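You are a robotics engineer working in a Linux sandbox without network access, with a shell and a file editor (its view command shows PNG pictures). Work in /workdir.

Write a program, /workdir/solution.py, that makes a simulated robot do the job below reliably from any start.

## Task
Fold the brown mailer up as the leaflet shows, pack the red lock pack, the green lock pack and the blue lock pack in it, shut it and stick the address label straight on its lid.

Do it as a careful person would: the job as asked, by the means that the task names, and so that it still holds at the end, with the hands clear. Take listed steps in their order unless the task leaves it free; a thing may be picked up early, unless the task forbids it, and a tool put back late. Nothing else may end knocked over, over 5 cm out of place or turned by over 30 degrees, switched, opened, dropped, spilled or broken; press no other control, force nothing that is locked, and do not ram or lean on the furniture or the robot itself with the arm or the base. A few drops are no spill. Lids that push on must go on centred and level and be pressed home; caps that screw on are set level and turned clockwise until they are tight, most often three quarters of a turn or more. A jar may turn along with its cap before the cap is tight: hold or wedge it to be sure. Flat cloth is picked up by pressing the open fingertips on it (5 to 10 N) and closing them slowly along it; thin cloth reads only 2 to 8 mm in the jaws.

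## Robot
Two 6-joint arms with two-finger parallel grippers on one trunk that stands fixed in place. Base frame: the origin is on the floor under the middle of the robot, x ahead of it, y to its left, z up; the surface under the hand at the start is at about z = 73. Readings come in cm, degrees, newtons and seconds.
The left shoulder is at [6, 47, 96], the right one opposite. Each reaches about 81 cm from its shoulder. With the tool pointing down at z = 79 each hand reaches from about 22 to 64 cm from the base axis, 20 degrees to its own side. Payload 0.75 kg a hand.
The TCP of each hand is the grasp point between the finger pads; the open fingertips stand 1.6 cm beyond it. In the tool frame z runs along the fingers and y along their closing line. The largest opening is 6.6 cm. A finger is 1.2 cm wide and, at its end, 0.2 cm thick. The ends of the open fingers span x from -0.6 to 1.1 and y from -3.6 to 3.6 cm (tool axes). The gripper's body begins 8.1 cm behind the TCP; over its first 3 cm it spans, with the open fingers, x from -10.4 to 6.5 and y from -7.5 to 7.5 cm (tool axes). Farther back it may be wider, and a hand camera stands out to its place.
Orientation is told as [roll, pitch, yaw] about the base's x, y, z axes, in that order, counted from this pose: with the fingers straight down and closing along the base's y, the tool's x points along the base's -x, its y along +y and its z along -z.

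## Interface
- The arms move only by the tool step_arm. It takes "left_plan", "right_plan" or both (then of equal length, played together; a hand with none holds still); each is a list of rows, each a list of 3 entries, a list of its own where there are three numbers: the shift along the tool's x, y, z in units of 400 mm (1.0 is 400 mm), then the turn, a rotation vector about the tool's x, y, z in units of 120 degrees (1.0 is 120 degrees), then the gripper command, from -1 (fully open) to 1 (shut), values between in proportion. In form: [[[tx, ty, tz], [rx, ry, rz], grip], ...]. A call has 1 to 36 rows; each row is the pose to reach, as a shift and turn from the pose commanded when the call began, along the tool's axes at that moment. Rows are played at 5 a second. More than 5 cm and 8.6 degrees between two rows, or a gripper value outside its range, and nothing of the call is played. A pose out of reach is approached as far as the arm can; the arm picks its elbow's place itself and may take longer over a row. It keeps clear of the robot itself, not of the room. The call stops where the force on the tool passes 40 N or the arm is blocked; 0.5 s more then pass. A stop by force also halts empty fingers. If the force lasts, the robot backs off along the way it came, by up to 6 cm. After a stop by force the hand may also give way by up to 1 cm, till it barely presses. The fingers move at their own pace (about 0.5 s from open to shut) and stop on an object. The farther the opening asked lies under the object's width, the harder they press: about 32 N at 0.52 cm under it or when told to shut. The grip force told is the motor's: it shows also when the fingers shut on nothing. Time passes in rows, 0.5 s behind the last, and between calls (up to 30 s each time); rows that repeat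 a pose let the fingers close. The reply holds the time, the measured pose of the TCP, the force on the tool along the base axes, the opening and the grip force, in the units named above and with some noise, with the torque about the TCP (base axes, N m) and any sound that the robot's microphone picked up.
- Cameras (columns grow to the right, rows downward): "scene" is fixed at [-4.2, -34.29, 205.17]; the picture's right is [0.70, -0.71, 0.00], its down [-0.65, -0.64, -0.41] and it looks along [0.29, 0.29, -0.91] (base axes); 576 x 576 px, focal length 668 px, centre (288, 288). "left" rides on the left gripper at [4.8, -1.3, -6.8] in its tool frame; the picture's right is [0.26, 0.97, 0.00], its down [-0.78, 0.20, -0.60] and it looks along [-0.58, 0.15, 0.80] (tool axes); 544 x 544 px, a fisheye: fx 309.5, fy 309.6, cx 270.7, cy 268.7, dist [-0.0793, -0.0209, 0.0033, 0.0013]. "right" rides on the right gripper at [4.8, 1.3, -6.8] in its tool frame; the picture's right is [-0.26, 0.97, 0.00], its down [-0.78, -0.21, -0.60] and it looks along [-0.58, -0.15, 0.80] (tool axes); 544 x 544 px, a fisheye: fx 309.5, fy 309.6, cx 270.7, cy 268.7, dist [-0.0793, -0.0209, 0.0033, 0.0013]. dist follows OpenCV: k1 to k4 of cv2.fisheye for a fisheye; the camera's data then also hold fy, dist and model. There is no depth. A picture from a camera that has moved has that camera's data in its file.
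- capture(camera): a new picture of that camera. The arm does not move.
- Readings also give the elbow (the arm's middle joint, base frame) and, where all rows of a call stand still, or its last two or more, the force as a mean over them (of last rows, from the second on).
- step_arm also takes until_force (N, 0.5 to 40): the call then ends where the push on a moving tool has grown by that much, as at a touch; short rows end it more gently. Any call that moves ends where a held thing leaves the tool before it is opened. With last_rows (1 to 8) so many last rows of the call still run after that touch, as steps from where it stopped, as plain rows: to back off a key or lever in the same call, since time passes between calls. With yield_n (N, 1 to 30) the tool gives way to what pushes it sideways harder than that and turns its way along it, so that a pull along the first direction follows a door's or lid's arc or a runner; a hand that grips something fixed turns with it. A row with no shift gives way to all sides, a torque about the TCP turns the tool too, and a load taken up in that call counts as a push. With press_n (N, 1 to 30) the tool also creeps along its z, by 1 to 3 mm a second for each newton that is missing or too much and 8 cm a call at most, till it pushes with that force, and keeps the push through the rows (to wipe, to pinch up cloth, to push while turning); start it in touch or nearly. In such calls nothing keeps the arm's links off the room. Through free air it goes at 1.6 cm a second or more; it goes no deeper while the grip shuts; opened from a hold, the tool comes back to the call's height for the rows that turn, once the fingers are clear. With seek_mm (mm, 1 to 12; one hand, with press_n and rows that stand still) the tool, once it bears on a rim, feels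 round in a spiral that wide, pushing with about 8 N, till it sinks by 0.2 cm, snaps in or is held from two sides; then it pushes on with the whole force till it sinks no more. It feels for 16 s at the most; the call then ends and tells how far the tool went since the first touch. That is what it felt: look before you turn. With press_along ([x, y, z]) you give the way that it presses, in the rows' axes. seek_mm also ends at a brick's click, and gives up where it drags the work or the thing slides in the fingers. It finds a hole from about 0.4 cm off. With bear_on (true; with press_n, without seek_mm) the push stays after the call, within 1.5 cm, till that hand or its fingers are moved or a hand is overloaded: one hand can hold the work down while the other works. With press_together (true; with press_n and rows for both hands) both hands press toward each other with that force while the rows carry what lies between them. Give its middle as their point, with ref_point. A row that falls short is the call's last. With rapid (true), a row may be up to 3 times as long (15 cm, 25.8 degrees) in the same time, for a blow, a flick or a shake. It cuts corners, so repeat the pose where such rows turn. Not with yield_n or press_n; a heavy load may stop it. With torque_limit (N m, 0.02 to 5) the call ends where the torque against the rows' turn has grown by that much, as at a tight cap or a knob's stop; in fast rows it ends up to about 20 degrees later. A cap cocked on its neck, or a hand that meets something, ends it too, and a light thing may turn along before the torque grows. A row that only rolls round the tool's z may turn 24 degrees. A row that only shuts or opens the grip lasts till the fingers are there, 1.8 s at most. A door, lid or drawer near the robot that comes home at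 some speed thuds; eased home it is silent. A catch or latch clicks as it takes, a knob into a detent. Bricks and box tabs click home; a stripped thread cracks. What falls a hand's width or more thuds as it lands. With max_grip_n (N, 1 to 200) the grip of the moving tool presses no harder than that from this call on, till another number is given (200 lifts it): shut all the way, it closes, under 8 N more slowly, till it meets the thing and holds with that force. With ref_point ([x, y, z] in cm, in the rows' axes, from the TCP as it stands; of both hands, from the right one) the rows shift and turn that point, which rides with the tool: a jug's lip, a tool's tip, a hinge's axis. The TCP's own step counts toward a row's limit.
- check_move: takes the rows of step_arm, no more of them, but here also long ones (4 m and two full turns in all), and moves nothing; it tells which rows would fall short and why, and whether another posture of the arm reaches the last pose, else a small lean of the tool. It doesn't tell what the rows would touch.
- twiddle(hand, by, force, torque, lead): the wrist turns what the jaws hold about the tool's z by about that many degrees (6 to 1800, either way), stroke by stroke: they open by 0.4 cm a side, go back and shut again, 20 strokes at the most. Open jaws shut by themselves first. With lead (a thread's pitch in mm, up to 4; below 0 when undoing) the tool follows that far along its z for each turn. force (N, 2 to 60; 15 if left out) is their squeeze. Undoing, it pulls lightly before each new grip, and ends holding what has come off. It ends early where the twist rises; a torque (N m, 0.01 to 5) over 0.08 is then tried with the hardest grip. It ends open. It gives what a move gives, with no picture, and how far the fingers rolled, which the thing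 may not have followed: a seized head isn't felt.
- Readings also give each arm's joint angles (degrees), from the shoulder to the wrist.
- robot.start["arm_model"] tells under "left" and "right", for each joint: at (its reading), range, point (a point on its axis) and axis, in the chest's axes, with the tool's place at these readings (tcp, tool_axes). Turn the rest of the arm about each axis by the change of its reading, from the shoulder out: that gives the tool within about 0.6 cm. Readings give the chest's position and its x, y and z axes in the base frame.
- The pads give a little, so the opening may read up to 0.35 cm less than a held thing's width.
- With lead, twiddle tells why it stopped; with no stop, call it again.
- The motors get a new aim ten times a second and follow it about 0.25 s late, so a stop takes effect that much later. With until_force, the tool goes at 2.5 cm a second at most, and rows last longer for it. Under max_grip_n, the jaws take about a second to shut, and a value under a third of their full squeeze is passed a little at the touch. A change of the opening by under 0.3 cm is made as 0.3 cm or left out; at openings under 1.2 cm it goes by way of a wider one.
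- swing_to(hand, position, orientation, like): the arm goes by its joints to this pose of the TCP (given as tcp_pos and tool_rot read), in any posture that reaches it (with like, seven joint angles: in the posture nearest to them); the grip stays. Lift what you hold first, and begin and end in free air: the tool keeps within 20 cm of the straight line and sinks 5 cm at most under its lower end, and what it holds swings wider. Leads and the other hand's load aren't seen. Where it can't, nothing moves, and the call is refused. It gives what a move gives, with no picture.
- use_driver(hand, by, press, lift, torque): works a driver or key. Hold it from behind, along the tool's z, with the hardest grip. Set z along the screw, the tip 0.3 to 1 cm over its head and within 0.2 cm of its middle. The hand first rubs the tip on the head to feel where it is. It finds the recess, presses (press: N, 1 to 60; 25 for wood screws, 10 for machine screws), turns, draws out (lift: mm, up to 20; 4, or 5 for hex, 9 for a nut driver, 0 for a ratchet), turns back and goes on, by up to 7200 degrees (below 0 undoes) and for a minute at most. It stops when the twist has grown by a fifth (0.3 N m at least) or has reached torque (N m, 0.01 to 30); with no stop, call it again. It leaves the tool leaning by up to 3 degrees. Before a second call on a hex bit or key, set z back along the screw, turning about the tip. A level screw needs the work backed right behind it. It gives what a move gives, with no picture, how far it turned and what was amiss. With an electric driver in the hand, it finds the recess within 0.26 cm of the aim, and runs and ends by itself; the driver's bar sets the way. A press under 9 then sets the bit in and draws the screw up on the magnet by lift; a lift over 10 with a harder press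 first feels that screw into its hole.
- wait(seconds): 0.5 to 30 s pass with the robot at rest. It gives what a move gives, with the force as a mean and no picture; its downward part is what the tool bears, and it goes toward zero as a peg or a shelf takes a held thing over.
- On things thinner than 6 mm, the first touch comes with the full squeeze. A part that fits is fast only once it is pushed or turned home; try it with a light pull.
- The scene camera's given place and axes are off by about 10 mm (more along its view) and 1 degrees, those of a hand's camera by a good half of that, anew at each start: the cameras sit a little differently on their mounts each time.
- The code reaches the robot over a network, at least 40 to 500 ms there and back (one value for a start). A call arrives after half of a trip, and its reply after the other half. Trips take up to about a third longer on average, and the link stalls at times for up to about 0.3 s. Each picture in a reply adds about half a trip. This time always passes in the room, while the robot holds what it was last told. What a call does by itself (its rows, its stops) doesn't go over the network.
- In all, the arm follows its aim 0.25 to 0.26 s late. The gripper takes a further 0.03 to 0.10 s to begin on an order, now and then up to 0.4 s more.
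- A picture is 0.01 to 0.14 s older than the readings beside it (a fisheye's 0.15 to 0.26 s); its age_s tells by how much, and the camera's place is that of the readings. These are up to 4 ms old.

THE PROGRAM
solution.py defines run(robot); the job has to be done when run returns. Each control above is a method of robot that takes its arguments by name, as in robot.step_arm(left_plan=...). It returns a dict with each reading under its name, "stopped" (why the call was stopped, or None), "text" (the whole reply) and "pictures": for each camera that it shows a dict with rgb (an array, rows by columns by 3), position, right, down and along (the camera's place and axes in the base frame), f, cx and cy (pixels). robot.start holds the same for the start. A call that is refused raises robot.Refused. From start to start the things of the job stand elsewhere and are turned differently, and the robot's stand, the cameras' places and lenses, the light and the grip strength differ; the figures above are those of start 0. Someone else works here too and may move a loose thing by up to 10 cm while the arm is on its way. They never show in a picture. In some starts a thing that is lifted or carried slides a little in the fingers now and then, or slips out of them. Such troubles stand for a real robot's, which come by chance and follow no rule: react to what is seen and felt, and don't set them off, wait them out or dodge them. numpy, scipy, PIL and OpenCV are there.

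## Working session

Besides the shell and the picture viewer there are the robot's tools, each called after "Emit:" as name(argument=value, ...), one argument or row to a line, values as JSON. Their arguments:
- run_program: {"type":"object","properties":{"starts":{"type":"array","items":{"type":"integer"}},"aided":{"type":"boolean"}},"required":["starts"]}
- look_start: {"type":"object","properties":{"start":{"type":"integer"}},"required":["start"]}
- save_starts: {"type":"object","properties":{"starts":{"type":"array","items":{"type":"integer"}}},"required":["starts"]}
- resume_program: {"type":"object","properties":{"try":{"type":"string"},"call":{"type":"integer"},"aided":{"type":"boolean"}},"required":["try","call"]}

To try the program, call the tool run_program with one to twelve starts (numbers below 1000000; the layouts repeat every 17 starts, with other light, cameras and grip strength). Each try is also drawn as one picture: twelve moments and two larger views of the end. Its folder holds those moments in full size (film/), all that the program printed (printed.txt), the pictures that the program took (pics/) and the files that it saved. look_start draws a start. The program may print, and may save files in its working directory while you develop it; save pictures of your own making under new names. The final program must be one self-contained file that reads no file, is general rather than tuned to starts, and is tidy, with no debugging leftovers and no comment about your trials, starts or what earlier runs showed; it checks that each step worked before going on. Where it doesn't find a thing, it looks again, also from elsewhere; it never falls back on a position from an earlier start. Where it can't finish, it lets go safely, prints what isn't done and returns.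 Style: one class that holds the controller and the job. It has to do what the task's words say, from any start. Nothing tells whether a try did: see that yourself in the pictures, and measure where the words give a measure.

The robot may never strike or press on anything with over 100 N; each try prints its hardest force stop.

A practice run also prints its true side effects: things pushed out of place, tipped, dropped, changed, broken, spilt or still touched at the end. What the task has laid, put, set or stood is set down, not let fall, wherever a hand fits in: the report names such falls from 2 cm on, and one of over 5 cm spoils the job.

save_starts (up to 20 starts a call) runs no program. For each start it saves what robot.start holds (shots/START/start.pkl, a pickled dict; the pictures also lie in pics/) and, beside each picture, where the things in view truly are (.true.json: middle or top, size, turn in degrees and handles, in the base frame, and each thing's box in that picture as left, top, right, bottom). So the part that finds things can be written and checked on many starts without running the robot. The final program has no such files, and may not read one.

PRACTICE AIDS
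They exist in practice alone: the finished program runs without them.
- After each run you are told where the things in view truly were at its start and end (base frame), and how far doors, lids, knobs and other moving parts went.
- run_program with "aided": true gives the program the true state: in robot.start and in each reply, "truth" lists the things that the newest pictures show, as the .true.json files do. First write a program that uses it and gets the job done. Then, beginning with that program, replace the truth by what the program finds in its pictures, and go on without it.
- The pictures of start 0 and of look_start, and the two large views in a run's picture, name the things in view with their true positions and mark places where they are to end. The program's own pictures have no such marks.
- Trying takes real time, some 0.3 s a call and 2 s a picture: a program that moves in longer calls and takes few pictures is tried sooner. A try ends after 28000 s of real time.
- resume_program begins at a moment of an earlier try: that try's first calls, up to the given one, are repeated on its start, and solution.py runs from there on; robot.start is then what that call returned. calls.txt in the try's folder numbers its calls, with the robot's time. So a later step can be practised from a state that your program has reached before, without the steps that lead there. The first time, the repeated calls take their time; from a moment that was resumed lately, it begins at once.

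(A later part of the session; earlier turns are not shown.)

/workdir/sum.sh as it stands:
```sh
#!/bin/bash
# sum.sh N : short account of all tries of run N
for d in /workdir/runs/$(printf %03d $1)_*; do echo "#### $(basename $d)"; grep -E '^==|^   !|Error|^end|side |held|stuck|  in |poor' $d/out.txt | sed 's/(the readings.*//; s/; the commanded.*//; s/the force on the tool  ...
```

```bash
cd /workdir; for s in 19 29; do echo "## $s"; sed -n '/== crease_lid/,$p' runs/095_start$s/out.txt | sed 's/np.float64//g; s/array//g; s/, [LR]\(top\|inner\|outer\|back ear\|front ear\) [0-9]*//g' | cut -c1-170 | head -50; done; ./sum.sh 95 | cut -c1-220
```

```text
## 19
== crease_lid @381 t=831.3 12:14
  pic91 : tuck 72, lid 59, front 90, Rwing 103, Lwing 88 | box 31.9 1.8 73.1 -1.0 tilt 0
   r tip [-6.82 -0.11 10.23] miss [-0.06  0.1   0.23] F [2. 2. 5.] w 0.0
  pic92 : lid 84, tuck 58, front 90, Rwing 103, Lwing 89, back 91 | box 31.8 1.7 73.1 -1.0 tilt 0
   r tip [-3.01  0.01  7.42] miss [ 0.26 -0.02  0.23] F [1. 2. 4.] w 0.0
  look94 [31.5  1.5] -0.4 err [-0.1 -0.1  0.6] good 417/450 lid 50/49 tuck 60/58
   l tip [2.45 0.15 9.88] miss [ 0.2   0.17 -0.16] F [-2.  2.  3.] w 6.29
   l tip [6.53 0.2  4.83] miss [ 0.2   0.17 -0.16] F [-2.  2.  3.] w 6.29
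   r tip [-6.36 -0.09  7.42] miss [-0.    0.08 -0.03] F [ -8. -10.   2.] w 0.0
  pic95 : tuck 100, lid 51, front 90, Lwing 89, Rwing 103 | box 32.0 1.6 73.1 -1.0 tilt 0
   r tip [-5.14 -0.21 10.55] miss [0.05 0.19 0.37] F [-2. -0. -4.] w 0.0
  pic96 : tuck 93, lid 56, front 90, Lwing 89, Rwing 103 | box 31.9 1.5 73.1 1.0 tilt 0
  52.52000564477134 r tip [-4.62 -0.32  9.8 ] miss [-0.51  0.3   0.4 ] F [ 0. 12. -2.] w 0.0
   l tip [2.61 0.36 9.5 ] miss [ 0.59  0.39 -0.33] F [14. -8. -7.] w 6.36
  pic97 : tuck 101, lid 61, front 90, Lwing 89, Rwing 103 | box 32.1 1.5 73.3 1.0 tilt 1
  60 r tip [-4.94 -0.2   8.22] miss [-0.51  0.19  0.12] F [-3.  2.  4.] w 0.0
   l tip [2.37 0.37 9.38] miss [0.73 0.45 0.06] F [13. -6. -4.] w 6.27
  pic98 : tuck 104, lid 61, front 90, Lwing 89, Rwing 103 | box 32.2 1.4 73.1 2.0 tilt 0
   ?402 {'r platform': 0.7}
  68 r tip [-4.87 -0.12  6.69] miss [-0.29  0.11  0.01] F [-2.  2.  4.] w 0.0
   l tip [2.03 0.34 8.89] miss [0.72 0.36 0.24] F [12. -6. -3.] w 6.01
  pic99 : tuck 105, lid 69, front 90, Lwing 89, Rwing 103 | box 32.2 1.4 73.1 2.0 tilt 0
   ?404 {'r platform': 0.5}
  pic100 : tuck 100, lid 77, front 90, Lwing 89, Rwing 103 | box 31.4 1.2 73.1 1.0 tilt 0
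   r tip [-3.4   0.34  6.29] miss [-0.1  -0.32 -0.4 ] F [ 1.  2. 10.] w 0.0
  pic101 : lid 91, tuck 88, front 90, Rwing 103, Lwing 89, back 91 | box 31.0 1.0 73.1 2.0 tilt 0
  look103 [31.   0.9] 2.3 err [-0.  -0.1  0.3] good 331/402 lid 83/91
FailedError the lid does not stay shut
  pic106 : Ltop 81, Lwing 89, Rwing 103, lid 91, back 91, tuck 88, front 90 | box 31.0 1.0 73.1 2.0 tilt 0
  pic109 : Ltop 81, Lwing 89, Rwing 103, lid 91, back 91, tuck 88, front 90 | box 31.0 1.0 73.1 2.0 tilt 0
end @421 t=891.6
## 29
== crease_lid @354 t=778.4 12:14
  pic88 : tuck 75, lid 60, front 90, Rwing 103, Lwing 88 | box 31.6 2.4 73.1 -3.0 tilt 0
   r tip [-6.6  -0.06  9.9 ] miss [ 0.09  0.06 -0.01] F [0. 2. 4.] w 0.0
  pic89 : lid 84, tuck 60, front 90, Rwing 103, Lwing 89, back 91 | box 31.5 2.5 73.1 -3.0 tilt 0
   r tip [-2.73  0.06  7.33] miss [ 0.53 -0.09  0.15] F [2. 2. 4.] w 0.0
  look91 [31.7  2.3] -3.0 err [ 0.2 -0.1 -0. ] good 475/547 lid 50/49 tuck 59/59
   l tip [2.49 0.03 9.99] miss [ 0.26  0.03 -0.03] F [ 3. -0.  4.] w 6.3
   l tip [6.62 0.06 4.96] miss [ 0.26  0.03 -0.03] F [ 3. -0.  4.] w 6.3
   r tip [-6.2  -0.06  7.38] miss [ 0.16  0.05 -0.03] F [ -7. -11.   3.] w 0.0
  pic92 : tuck 104, lid 51, front 90, Lwing 89, Rwing 103 | box 31.8 2.4 73.1 -2.0 tilt 0
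   r tip [-5.11 -0.26 10.46] miss [0.1  0.24 0.3 ] F [-2.  2. -5.] w 0.0
  pic93 : tuck 100, lid 55, front 90, Lwing 89, Rwing 103 | box 31.7 2.5 73.1 -2.0 tilt 0
  52.67474525994737 r tip [-4.38 -0.34  9.56] miss [-0.25  0.34  0.19] F [ 2. 12. -2.] w 0.0
   l tip [2.45 0.29 9.76] miss [ 0.42  0.31 -0.07] F [15. -8. -5.] w 6.3
  pic94 : tuck 114, lid 56, front 90, Lwing 89, Rwing 103 | box 31.8 2.5 73.1 -2.0 tilt 0
  60 r tip [-4.55 -0.18  8.11] miss [-0.12  0.19  0.02] F [-2.  2.  4.] w 0.0
   l tip [2.06 0.25 9.39] miss [0.45 0.26 0.04] F [14. -7. -5.] w 6.3
  pic95 : tuck 115, lid 62, front 90, Lwing 89, Rwing 103 | box 31.8 2.4 73.1 -2.0 tilt 0
   ?377 {'r platform': 0.7}
  68 r tip [-4.87 -0.18  6.74] miss [-0.29  0.2   0.05] F [-3.  1.  4.] w 0.0
   l tip [1.84 0.28 8.79] miss [0.52 0.31 0.11] F [13. -6. -3.] w 6.0
  pic96 : tuck 112, lid 70, front 90, Lwing 89, Rwing 103 | box 31.9 2.5 73.1 -2.0 tilt 0
   ?379 {'r platform': 0.5}
  pic97 : tuck 101, lid 76, front 90, Lwing 89, Rwing 103 | box 31.2 2.3 73.1 -2.0 tilt 0
   r tip [-3.11  0.2   6.27] miss [ 0.18 -0.2  -0.43] F [ 5.  8. 13.] w 0.0
  pic98 : lid 91, tuck 88, front 89, Rwing 103, back 91, Lwing 89 | box 30.9 2.3 73.1 -1.0 tilt 0
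  look100 [31.2  2.1] -1.4 err [ 0.3 -0.2 -0.4] good 333/398 lid 83/91
FailedError the lid does not stay shut
  pic103 : Ltop 81, Lwing 89, Rwing 103, lid 91, back 91, front 89 | box 30.9 2.3 73.1 -1.0 tilt 0
  pic106 : Ltop 81, Lwing 89, Rwing 103, lid 91, back 91, front 89 | box 30.9 2.3 73.1 -1.0 tilt 0
end @396 t=843.3
#### 095_start1
survey@20 clear_table@58 raise_lid@96 fold_front@143 t=322.8 12:01
   !154 [352.7] stopped in row 6 (left hand):  at 41 N 
fold_back@197 open_sides@244 fold_left_ears@263 t=616.9 12:08
   side left clicks 0 [0.74 0.67]
fold_left_side@290 t=676.8 12:10
FailedError the box could not be taken hold of
end @320 t=719.0
#### 095_start11
survey@24 clear_table@57 raise_lid@89 t=182.6 11:58
   !102 [221.0] stopped in row 2 (right hand): the held thing left the tool
KeyError: 'right'
end @103 t=222.0
#### 095_start14
survey@22 clear_table@48 raise_lid@79 fold_front@126 fold_back@183 open_sides@217 fold_left_ears@236 t=586.3 12:08
   !254 [629.9] stopped in row 6 (left hand):  at 51 N 
   !256 [632.5] stopped in row 4 (left hand):  at 50 N 
   !258 [636.1] stopped in row 8 (left hand):  at 45 N 
   !260 [638.5] stopped in row 3 (left hand):  at 47 N 
   side left clicks 0 [0.63 0.7 ]
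   !280 [681.2] stopped in row 6 (left hand):  at 47 N 
   !282 [684.0] stopped in row 4 (left hand):  at 48 N 
   !284 [688.4] stopped in row 9 (left hand):  at 40 N 
   !286 [690.7] stopped in row 3 (left hand):  at 50 N 
   side left clicks 0 [0.62 0.71]
   side left clicks False [0.66 0.74]
FailedError the left side could not be rolled in
end @315 t=745.7
#### 095_start15
survey@20 t=34.0 11:55
FailedError the red pack could not be picked up
end @63 t=125.3
#### 095_start19
survey@20 clear_table@58 raise_lid@90 fold_front@125 fold_back@152 t=353.8 12:02
   !170 [399.4] stopped in row 2 (right hand):  at 40 N 
open_sides@186 fold_left_ears@205 t=480.6 12:04
   !223 [524.7] heard: click, click
   side left clicks 2 [0.84 0.54]
fold_left_side@230 fold_right_ears@248 t=576.9 12:07
   !265 [611.7] heard: click, click
   side right clicks 2 [0.84 0.69]
fold_right_side@274 t=628.1 12:09
  in (([ 0.83, -2.78,  0.3 ]), (179.6849089535334))
  in (([0.83, 3.46, 0.3 ]), (-0.43403096897050686))
  in (([0.37, 0.58, 2.3 ]), (-0.32145717217311787))
pack@345 crease_lid@381 t=831.3 12:14
FailedError the lid does not stay shut
end @421 t=891.6
#### 095_start22
survey@22 clear_table@59 raise_lid@92 fold_front@139 fold_back@192 open_sides@227 fold_left_ears@246 t=563.7 12:07
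   !264 [607.8] heard: click, click
   side left clicks 2 [0.8  0.57]
fold_left_side@271 fold_right_ears@291 t=660.5 12:10
   !307 [693.1] heard: click, click
   side right clicks 2 [0.9  0.82]
fold_right_side@316 t=708.6 12:11
  in (([ 0.64, -2.45,  0.3 ]), (0.6350265511153255))
  in (([1.16, 3.18, 0.3 ]), (179.65770675659064))
  in (([0.49, 0.31, 2.3 ]), (-0.3296235076525091))
pack@373 crease_lid@410 t=880.9 12:16
   poor look 0.19607843137254902
   !433 [926.9] right hand out of reach, row 1 (row 1: the arm would meet the robot's body; short by 0.4 cm and 1.0 degrees)
shut@471 t=976.0 12:19
   held None
   held (([0.73, 0.06, 0.03]), ([-2.17,  0.87,  0.16]))
   stuck [ 0.02 -2.39  6.82] -1.174323819214847
stick_label@538 t=1078.7 12:22
end @541 t=1078.7
#### 095_start23
survey@22 clear_table@53 raise_lid@91 fold_front@126 fold_back@154 open_sides@177 fold_left_ears@196 t=431.0 12:04
   !213 [469.9] stopped in row 5 (left hand):  at 47 N 
   !215 [472.3] stopped in row 3 (left hand):  at 47 N 
   !217 [475.3] stopped in row 7 (left hand):  at 42 N 
   !219 [477.4] stopped in row 3 (left hand):  at 46 N 
   side left clicks 0 [0.61 0.63]
   !238 [515.5] stopped in row 6 (left hand):  at 46 N 
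   !240 [517.7] stopped in row 3 (left hand):  at 48 N 
   !242 [521.4] stopped in row 8 (left hand):  at 41 N 
   !244 [523.4] stopped in row 3 (left hand):  at 50 N 
   side left clicks 0 [0.67 0.63]
fold_left_side@251 t=535.2 12:07
   poor look 0.5218446601941747
   poor look 0.5254237288135594
   poor look 0.5061728395061729
FailedError the mailer was lost from sight
end @272 t=553.8
#### 095_start26
survey@24 clear_table@59 raise_lid@90 t=154.2 11:58
   !92 [161.0] stopped in row 10 (right hand):  at 40 N 
fold_front@132 t=271.4 12:00
   !145 [302.0] stopped in row 4 (left hand):  at 40 N 
   !176 [376.3] stopped in row 3 (left hand):  at 40 N 
   !178 [379.3] stopped in row 6 (left hand):  at 40 N 
   !180 [382.5] stopped in row 7 (left hand):  at 40 N 
   !182 [385.4] stopped in row 7 (left hand):  at 40 N 
   !184 [388.7] stopped in row 8 (left hand):  at 40 N 
fold_back@195 open_sides@232 fold_left_ears@251 t=541.9 12:07
   side left clicks 0 [0.56 0.64]
   !292 [637.5] stopped in row 6 (left hand):  at 40 N 
   !294 [640.1] stopped in row 5 (left hand):  at 48 N 
   !296 [644.3] stopped in row 13 (left hand):  at 40 N 
   !298 [646.5] stopped in row 4 (left hand):  at 40 N 
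   side left clicks 0 [0.68 0.58]
fold_left_side@305 t=658.3 12:11
   poor look 0.3394736842105263
   poor look 0.4421965317919075
   poor look 0.4393063583815029
FailedError the mailer was lost from sight
end @324 t=675.8
#### 095_start29
survey@22 clear_table@59 raise_lid@89 fold_front@124 fold_back@152 open_sides@175 fold_left_ears@194 t=454.0 12:04
   !213 [500.8] heard: click, click
   side left clicks 2 [0.88 0.66]
fold_left_side@220 fold_right_ears@238 t=555.2 12:07
   !254 [590.3] heard: click, click
   side right clicks 2 [0.88 0.79]
fold_right_side@263 t=606.6 12:09
  in (([ 1.11, -2.59,  0.3 ]), (179.34914136225626))
  in (([1.06, 3.09, 0.3 ]), (179.40070419522456))
  in (([0.99, 0.38, 2.3 ]), (-0.4020920920536654))
pack@318 crease_lid@354 t=778.4 12:14
FailedError the lid does not stay shut
end @396 t=843.3
#### 095_start3
survey@20 clear_table@44 raise_lid@80 fold_front@115 t=269.0 12:00
   !149 [358.3] stopped in row 10 (left hand): the held thing left the tool
KeyError: 'left'
end @150 t=359.7
#### 095_start7
survey@22 t=28.1 11:54
   !34 [47.1] heard: thud
clear_table@75 raise_lid@115 fold_front@169 fold_back@196 open_sides@231 fold_left_ears@250 t=546.7 12:06
   !270 [589.0] stopped in row 6 (left hand):  at 40 N 
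   !272 [591.4] stopped in row 4 (left hand):  at 44 N 
   !274 [595.4] stopped in row 12 (left hand):  at 40 N 
   !276 [597.6] stopped in row 4 (left hand):  at 46 N 
   side left clicks 0 [0.56 0.61]
   side left clicks False [0.51 0.64]
   !310 [672.6] stopped in row 6 (left hand):  at 40 N 
   !312 [675.1] stopped in row 4 (left hand):  at 42 N 
   !314 [679.0] stopped in row 11 (left hand):  at 40 N 
   !316 [681.2] stopped in row 3 (left hand):  at 51 N 
   side left clicks 0 [0.58 0.63]
FailedError the left side could not be rolled in
end @330 t=696.1
#### 095_start8
FailedError the green pack was not found
end @33 t=39.3
```

```bash
cd /workdir; for s in 23 14 29; do echo "## $s"; sed -n '/== fold_left_ears/,/side left/p' runs/095_start$s/out.txt | sed 's/np.float64//g; s/array//g; s/(the readings.*//; s/; the commanded.*//' | cut -c1-190 | head -22; grep -B1 '== fold_left_ears' runs/095_start$s/out.txt | head -1; done
```

```text
## 23
== fold_left_ears @196 t=431.0 12:04
  [6.9 6.7] l tip [-0.29  7.31  6.95] miss [0.51 0.38 0.24] F [-4.  8.  6.] w 6.59
  pic49 : Linner 38, Ltop 58, Rfront ear -16, front 92, Louter 90, Lfront ear 90, Lback ear 92, back 81, Rtop 1 | box 37.2 1.4 73.1 -2.0 tilt 0
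  [6.7 6.7] l tip [-0.58  7.03  6.66] miss [ 0.23  0.34 -0.04] F [ 3. -2.  5.] w 0.38
  [5.8 6.7] l tip [-0.62  6.04  6.7 ] miss [ 0.19  0.22 -0.  ] F [-5. 10.  4.] w 0.41
  [5.6 6.7] l tip [-0.83  5.67  6.62] miss [-0.    0.04 -0.06] F [  7. -11.  -2.] w 6.58
  [5.3 4.8] l tip [-0.69  5.27  4.94] miss [ 0.12 -0.03  0.15] F [-5.  8.  5.] w 4.61
  pic50 : Linner 60, Ltop 60, Louter 90, Lfront ear 90, Lback ear 101, Rfront ear -16, front 91, back 84, Rtop 1 | box 37.2 1.5 73.1 -2.0 tilt 0
  [7.3 1.3] l tip [-0.81  7.18  1.4 ] miss [-0.01 -0.08  0.1 ] F [ 2. -4.  6.] w 2.69
  [9.  1.6] l tip [-0.74  9.26  1.36] miss [ 0.08  0.3  -0.24] F [  7. -12.  -8.] w 0.84
  pic51 : Louter 90, Linner 111, Lfront ear 90, Ltop 69, Lback ear 90, Rfront ear -17, front 91, Rtop 1, back 84 | box 37.4 1.3 73.2 -2.0 tilt 0
   !213 [469.9] stopped in row 5 (left hand): the force on the tool passed its limit at 47 N 
   !215 [472.3] stopped in row 3 (left hand): the force on the tool passed its limit at 47 N 
   !217 [475.3] stopped in row 7 (left hand): the force on the tool passed its limit at 42 N 
   !219 [477.4] stopped in row 3 (left hand): the force on the tool passed its limit at 46 N 
   side left clicks 0 [0.61 0.63]
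  look48 [37.4  0.9] -2.4 err [ 0.  -0.2 -0.4] good 671/795 Lfront ear 75/77 Lback ear 75/78 front 82/None back 84/None lid -26/None Linner 14/14
## 14
== fold_left_ears @236 t=586.3 12:08
  [6.9 6.7] l tip [-0.19  7.25  7.09] miss [0.6  0.33 0.38] F [-7.  9.  8.] w 6.59
  pic54 : Linner 52, Ltop 41, front 92, Rfront ear -15, Louter 90, Lback ear 90, Lfront ear 90, back 83, Rtop 1 | box 38.3 1.1 73.1 -2.0 tilt 0
  [6.7 6.7] l tip [-0.27  6.78  7.11] miss [0.51 0.11 0.39] F [-0.  0.  5.] w 0.32
  [5.8 6.7] l tip [-0.19  5.97  7.13] miss [0.59 0.13 0.43] F [-6. 11.  3.] w 0.34
  [5.6 6.7] l tip [-0.23  5.59  7.25] miss [ 0.53 -0.03  0.52] F [  8. -12.  -1.] w 6.55
  [5.3 4.8] l tip [-0.21  5.38  5.21] miss [0.57 0.07 0.4 ] F [-7.  9.  5.] w 4.6
  pic55 : Ltop 57, Linner 61, Louter 90, Lfront ear 90, Lback ear 90, front 92, Rfront ear -15, back 83, Rtop 1 | box 38.3 1.2 73.1 -2.0 tilt 0
  [7.3 1.3] l tip [-0.42  7.19  1.6 ] miss [ 0.35 -0.13  0.29] F [ 2. -4.  4.] w 2.55
  [9.  1.6] l tip [-0.37  9.07  1.52] miss [ 0.42  0.11 -0.09] F [  8. -11.  -9.] w 0.84
  pic56 : Louter 90, Linner 110, Lfront ear 90, Ltop 70, Lback ear 90, front 91, Rfront ear -15, Rtop 1, back 83 | box 38.4 1.0 73.2 -2.0 tilt 0
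   !254 [629.9] stopped in row 6 (left hand): the force on the tool passed its limit at 51 N 
   !256 [632.5] stopped in row 4 (left hand): the force on the tool passed its limit at 50 N 
   !258 [636.1] stopped in row 8 (left hand): the force on the tool passed its limit at 45 N 
   !260 [638.5] stopped in row 3 (left hand): the force on the tool passed its limit at 47 N 
   side left clicks 0 [0.63 0.7 ]
  look53 [38.8  1.3] -1.6 err [0.3 0.3 0.4] good 732/855 Lfront ear 73/76 Lback ear 78/80 front 81/None back 86/None lid -29/None Linner 25/25
## 29
== fold_left_ears @194 t=454.0 12:04
  [6.9 6.7] l tip [-0.28  7.14  6.84] miss [0.5  0.23 0.14] F [-5.  7.  6.] w 6.6
  pic48 : Linner 35, Ltop 62, front 90, Rfront ear -21, Louter 90, Lfront ear 90, Lback ear 90, back 82, Rtop 1 | box 37.5 1.6 73.1 -1.0 tilt 0
  [6.7 6.7] l tip [-0.47  6.85  6.71] miss [ 0.33  0.19 -0.01] F [-0.  0.  5.] w 0.3
  [5.8 6.7] l tip [-0.52  5.93  6.69] miss [ 0.27  0.08 -0.01] F [-5.  9.  4.] w 0.33
  [5.6 6.7] l tip [-0.54  5.71  6.81] miss [0.26 0.1  0.12] F [  6. -11.  -1.] w 6.6
  [5.3 4.8] l tip [-0.56  5.16  5.08] miss [ 0.22 -0.11  0.27] F [-5.  8.  6.] w 4.65
  pic49 : Ltop 68, Linner 52, Louter 90, Lfront ear 90, Lback ear 102, front 90, Rfront ear -23, back 85, Rtop 1 | box 37.5 1.7 73.1 -1.0 tilt 0
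  [7.3 1.3] l tip [-0.76  6.87  1.64] miss [ 0.03 -0.41  0.33] F [-1. -1.  8.] w 2.61
  [9.  1.6] l tip [-0.52  8.99  1.74] miss [0.27 0.04 0.14] F [  7. -10.  -4.] w 0.81
  pic50 : Louter 90, Linner 110, Lfront ear 90, Ltop 70, Lback ear 90, front 90, Rfront ear -25, back 86, Rtop 1 | box 37.8 1.6 73.2 -1.0 tilt 0
   !213 [500.8] heard: click, click
   side left clicks 2 [0.88 0.66]
  look47 [37.9  1.4] -1.0 err [ 0.2 -0.1 -0. ] good 733/806 Lfront ear 78/80 Lback ear 76/80 front 83/None back 84/None lid -26/None Linner 15/15
```

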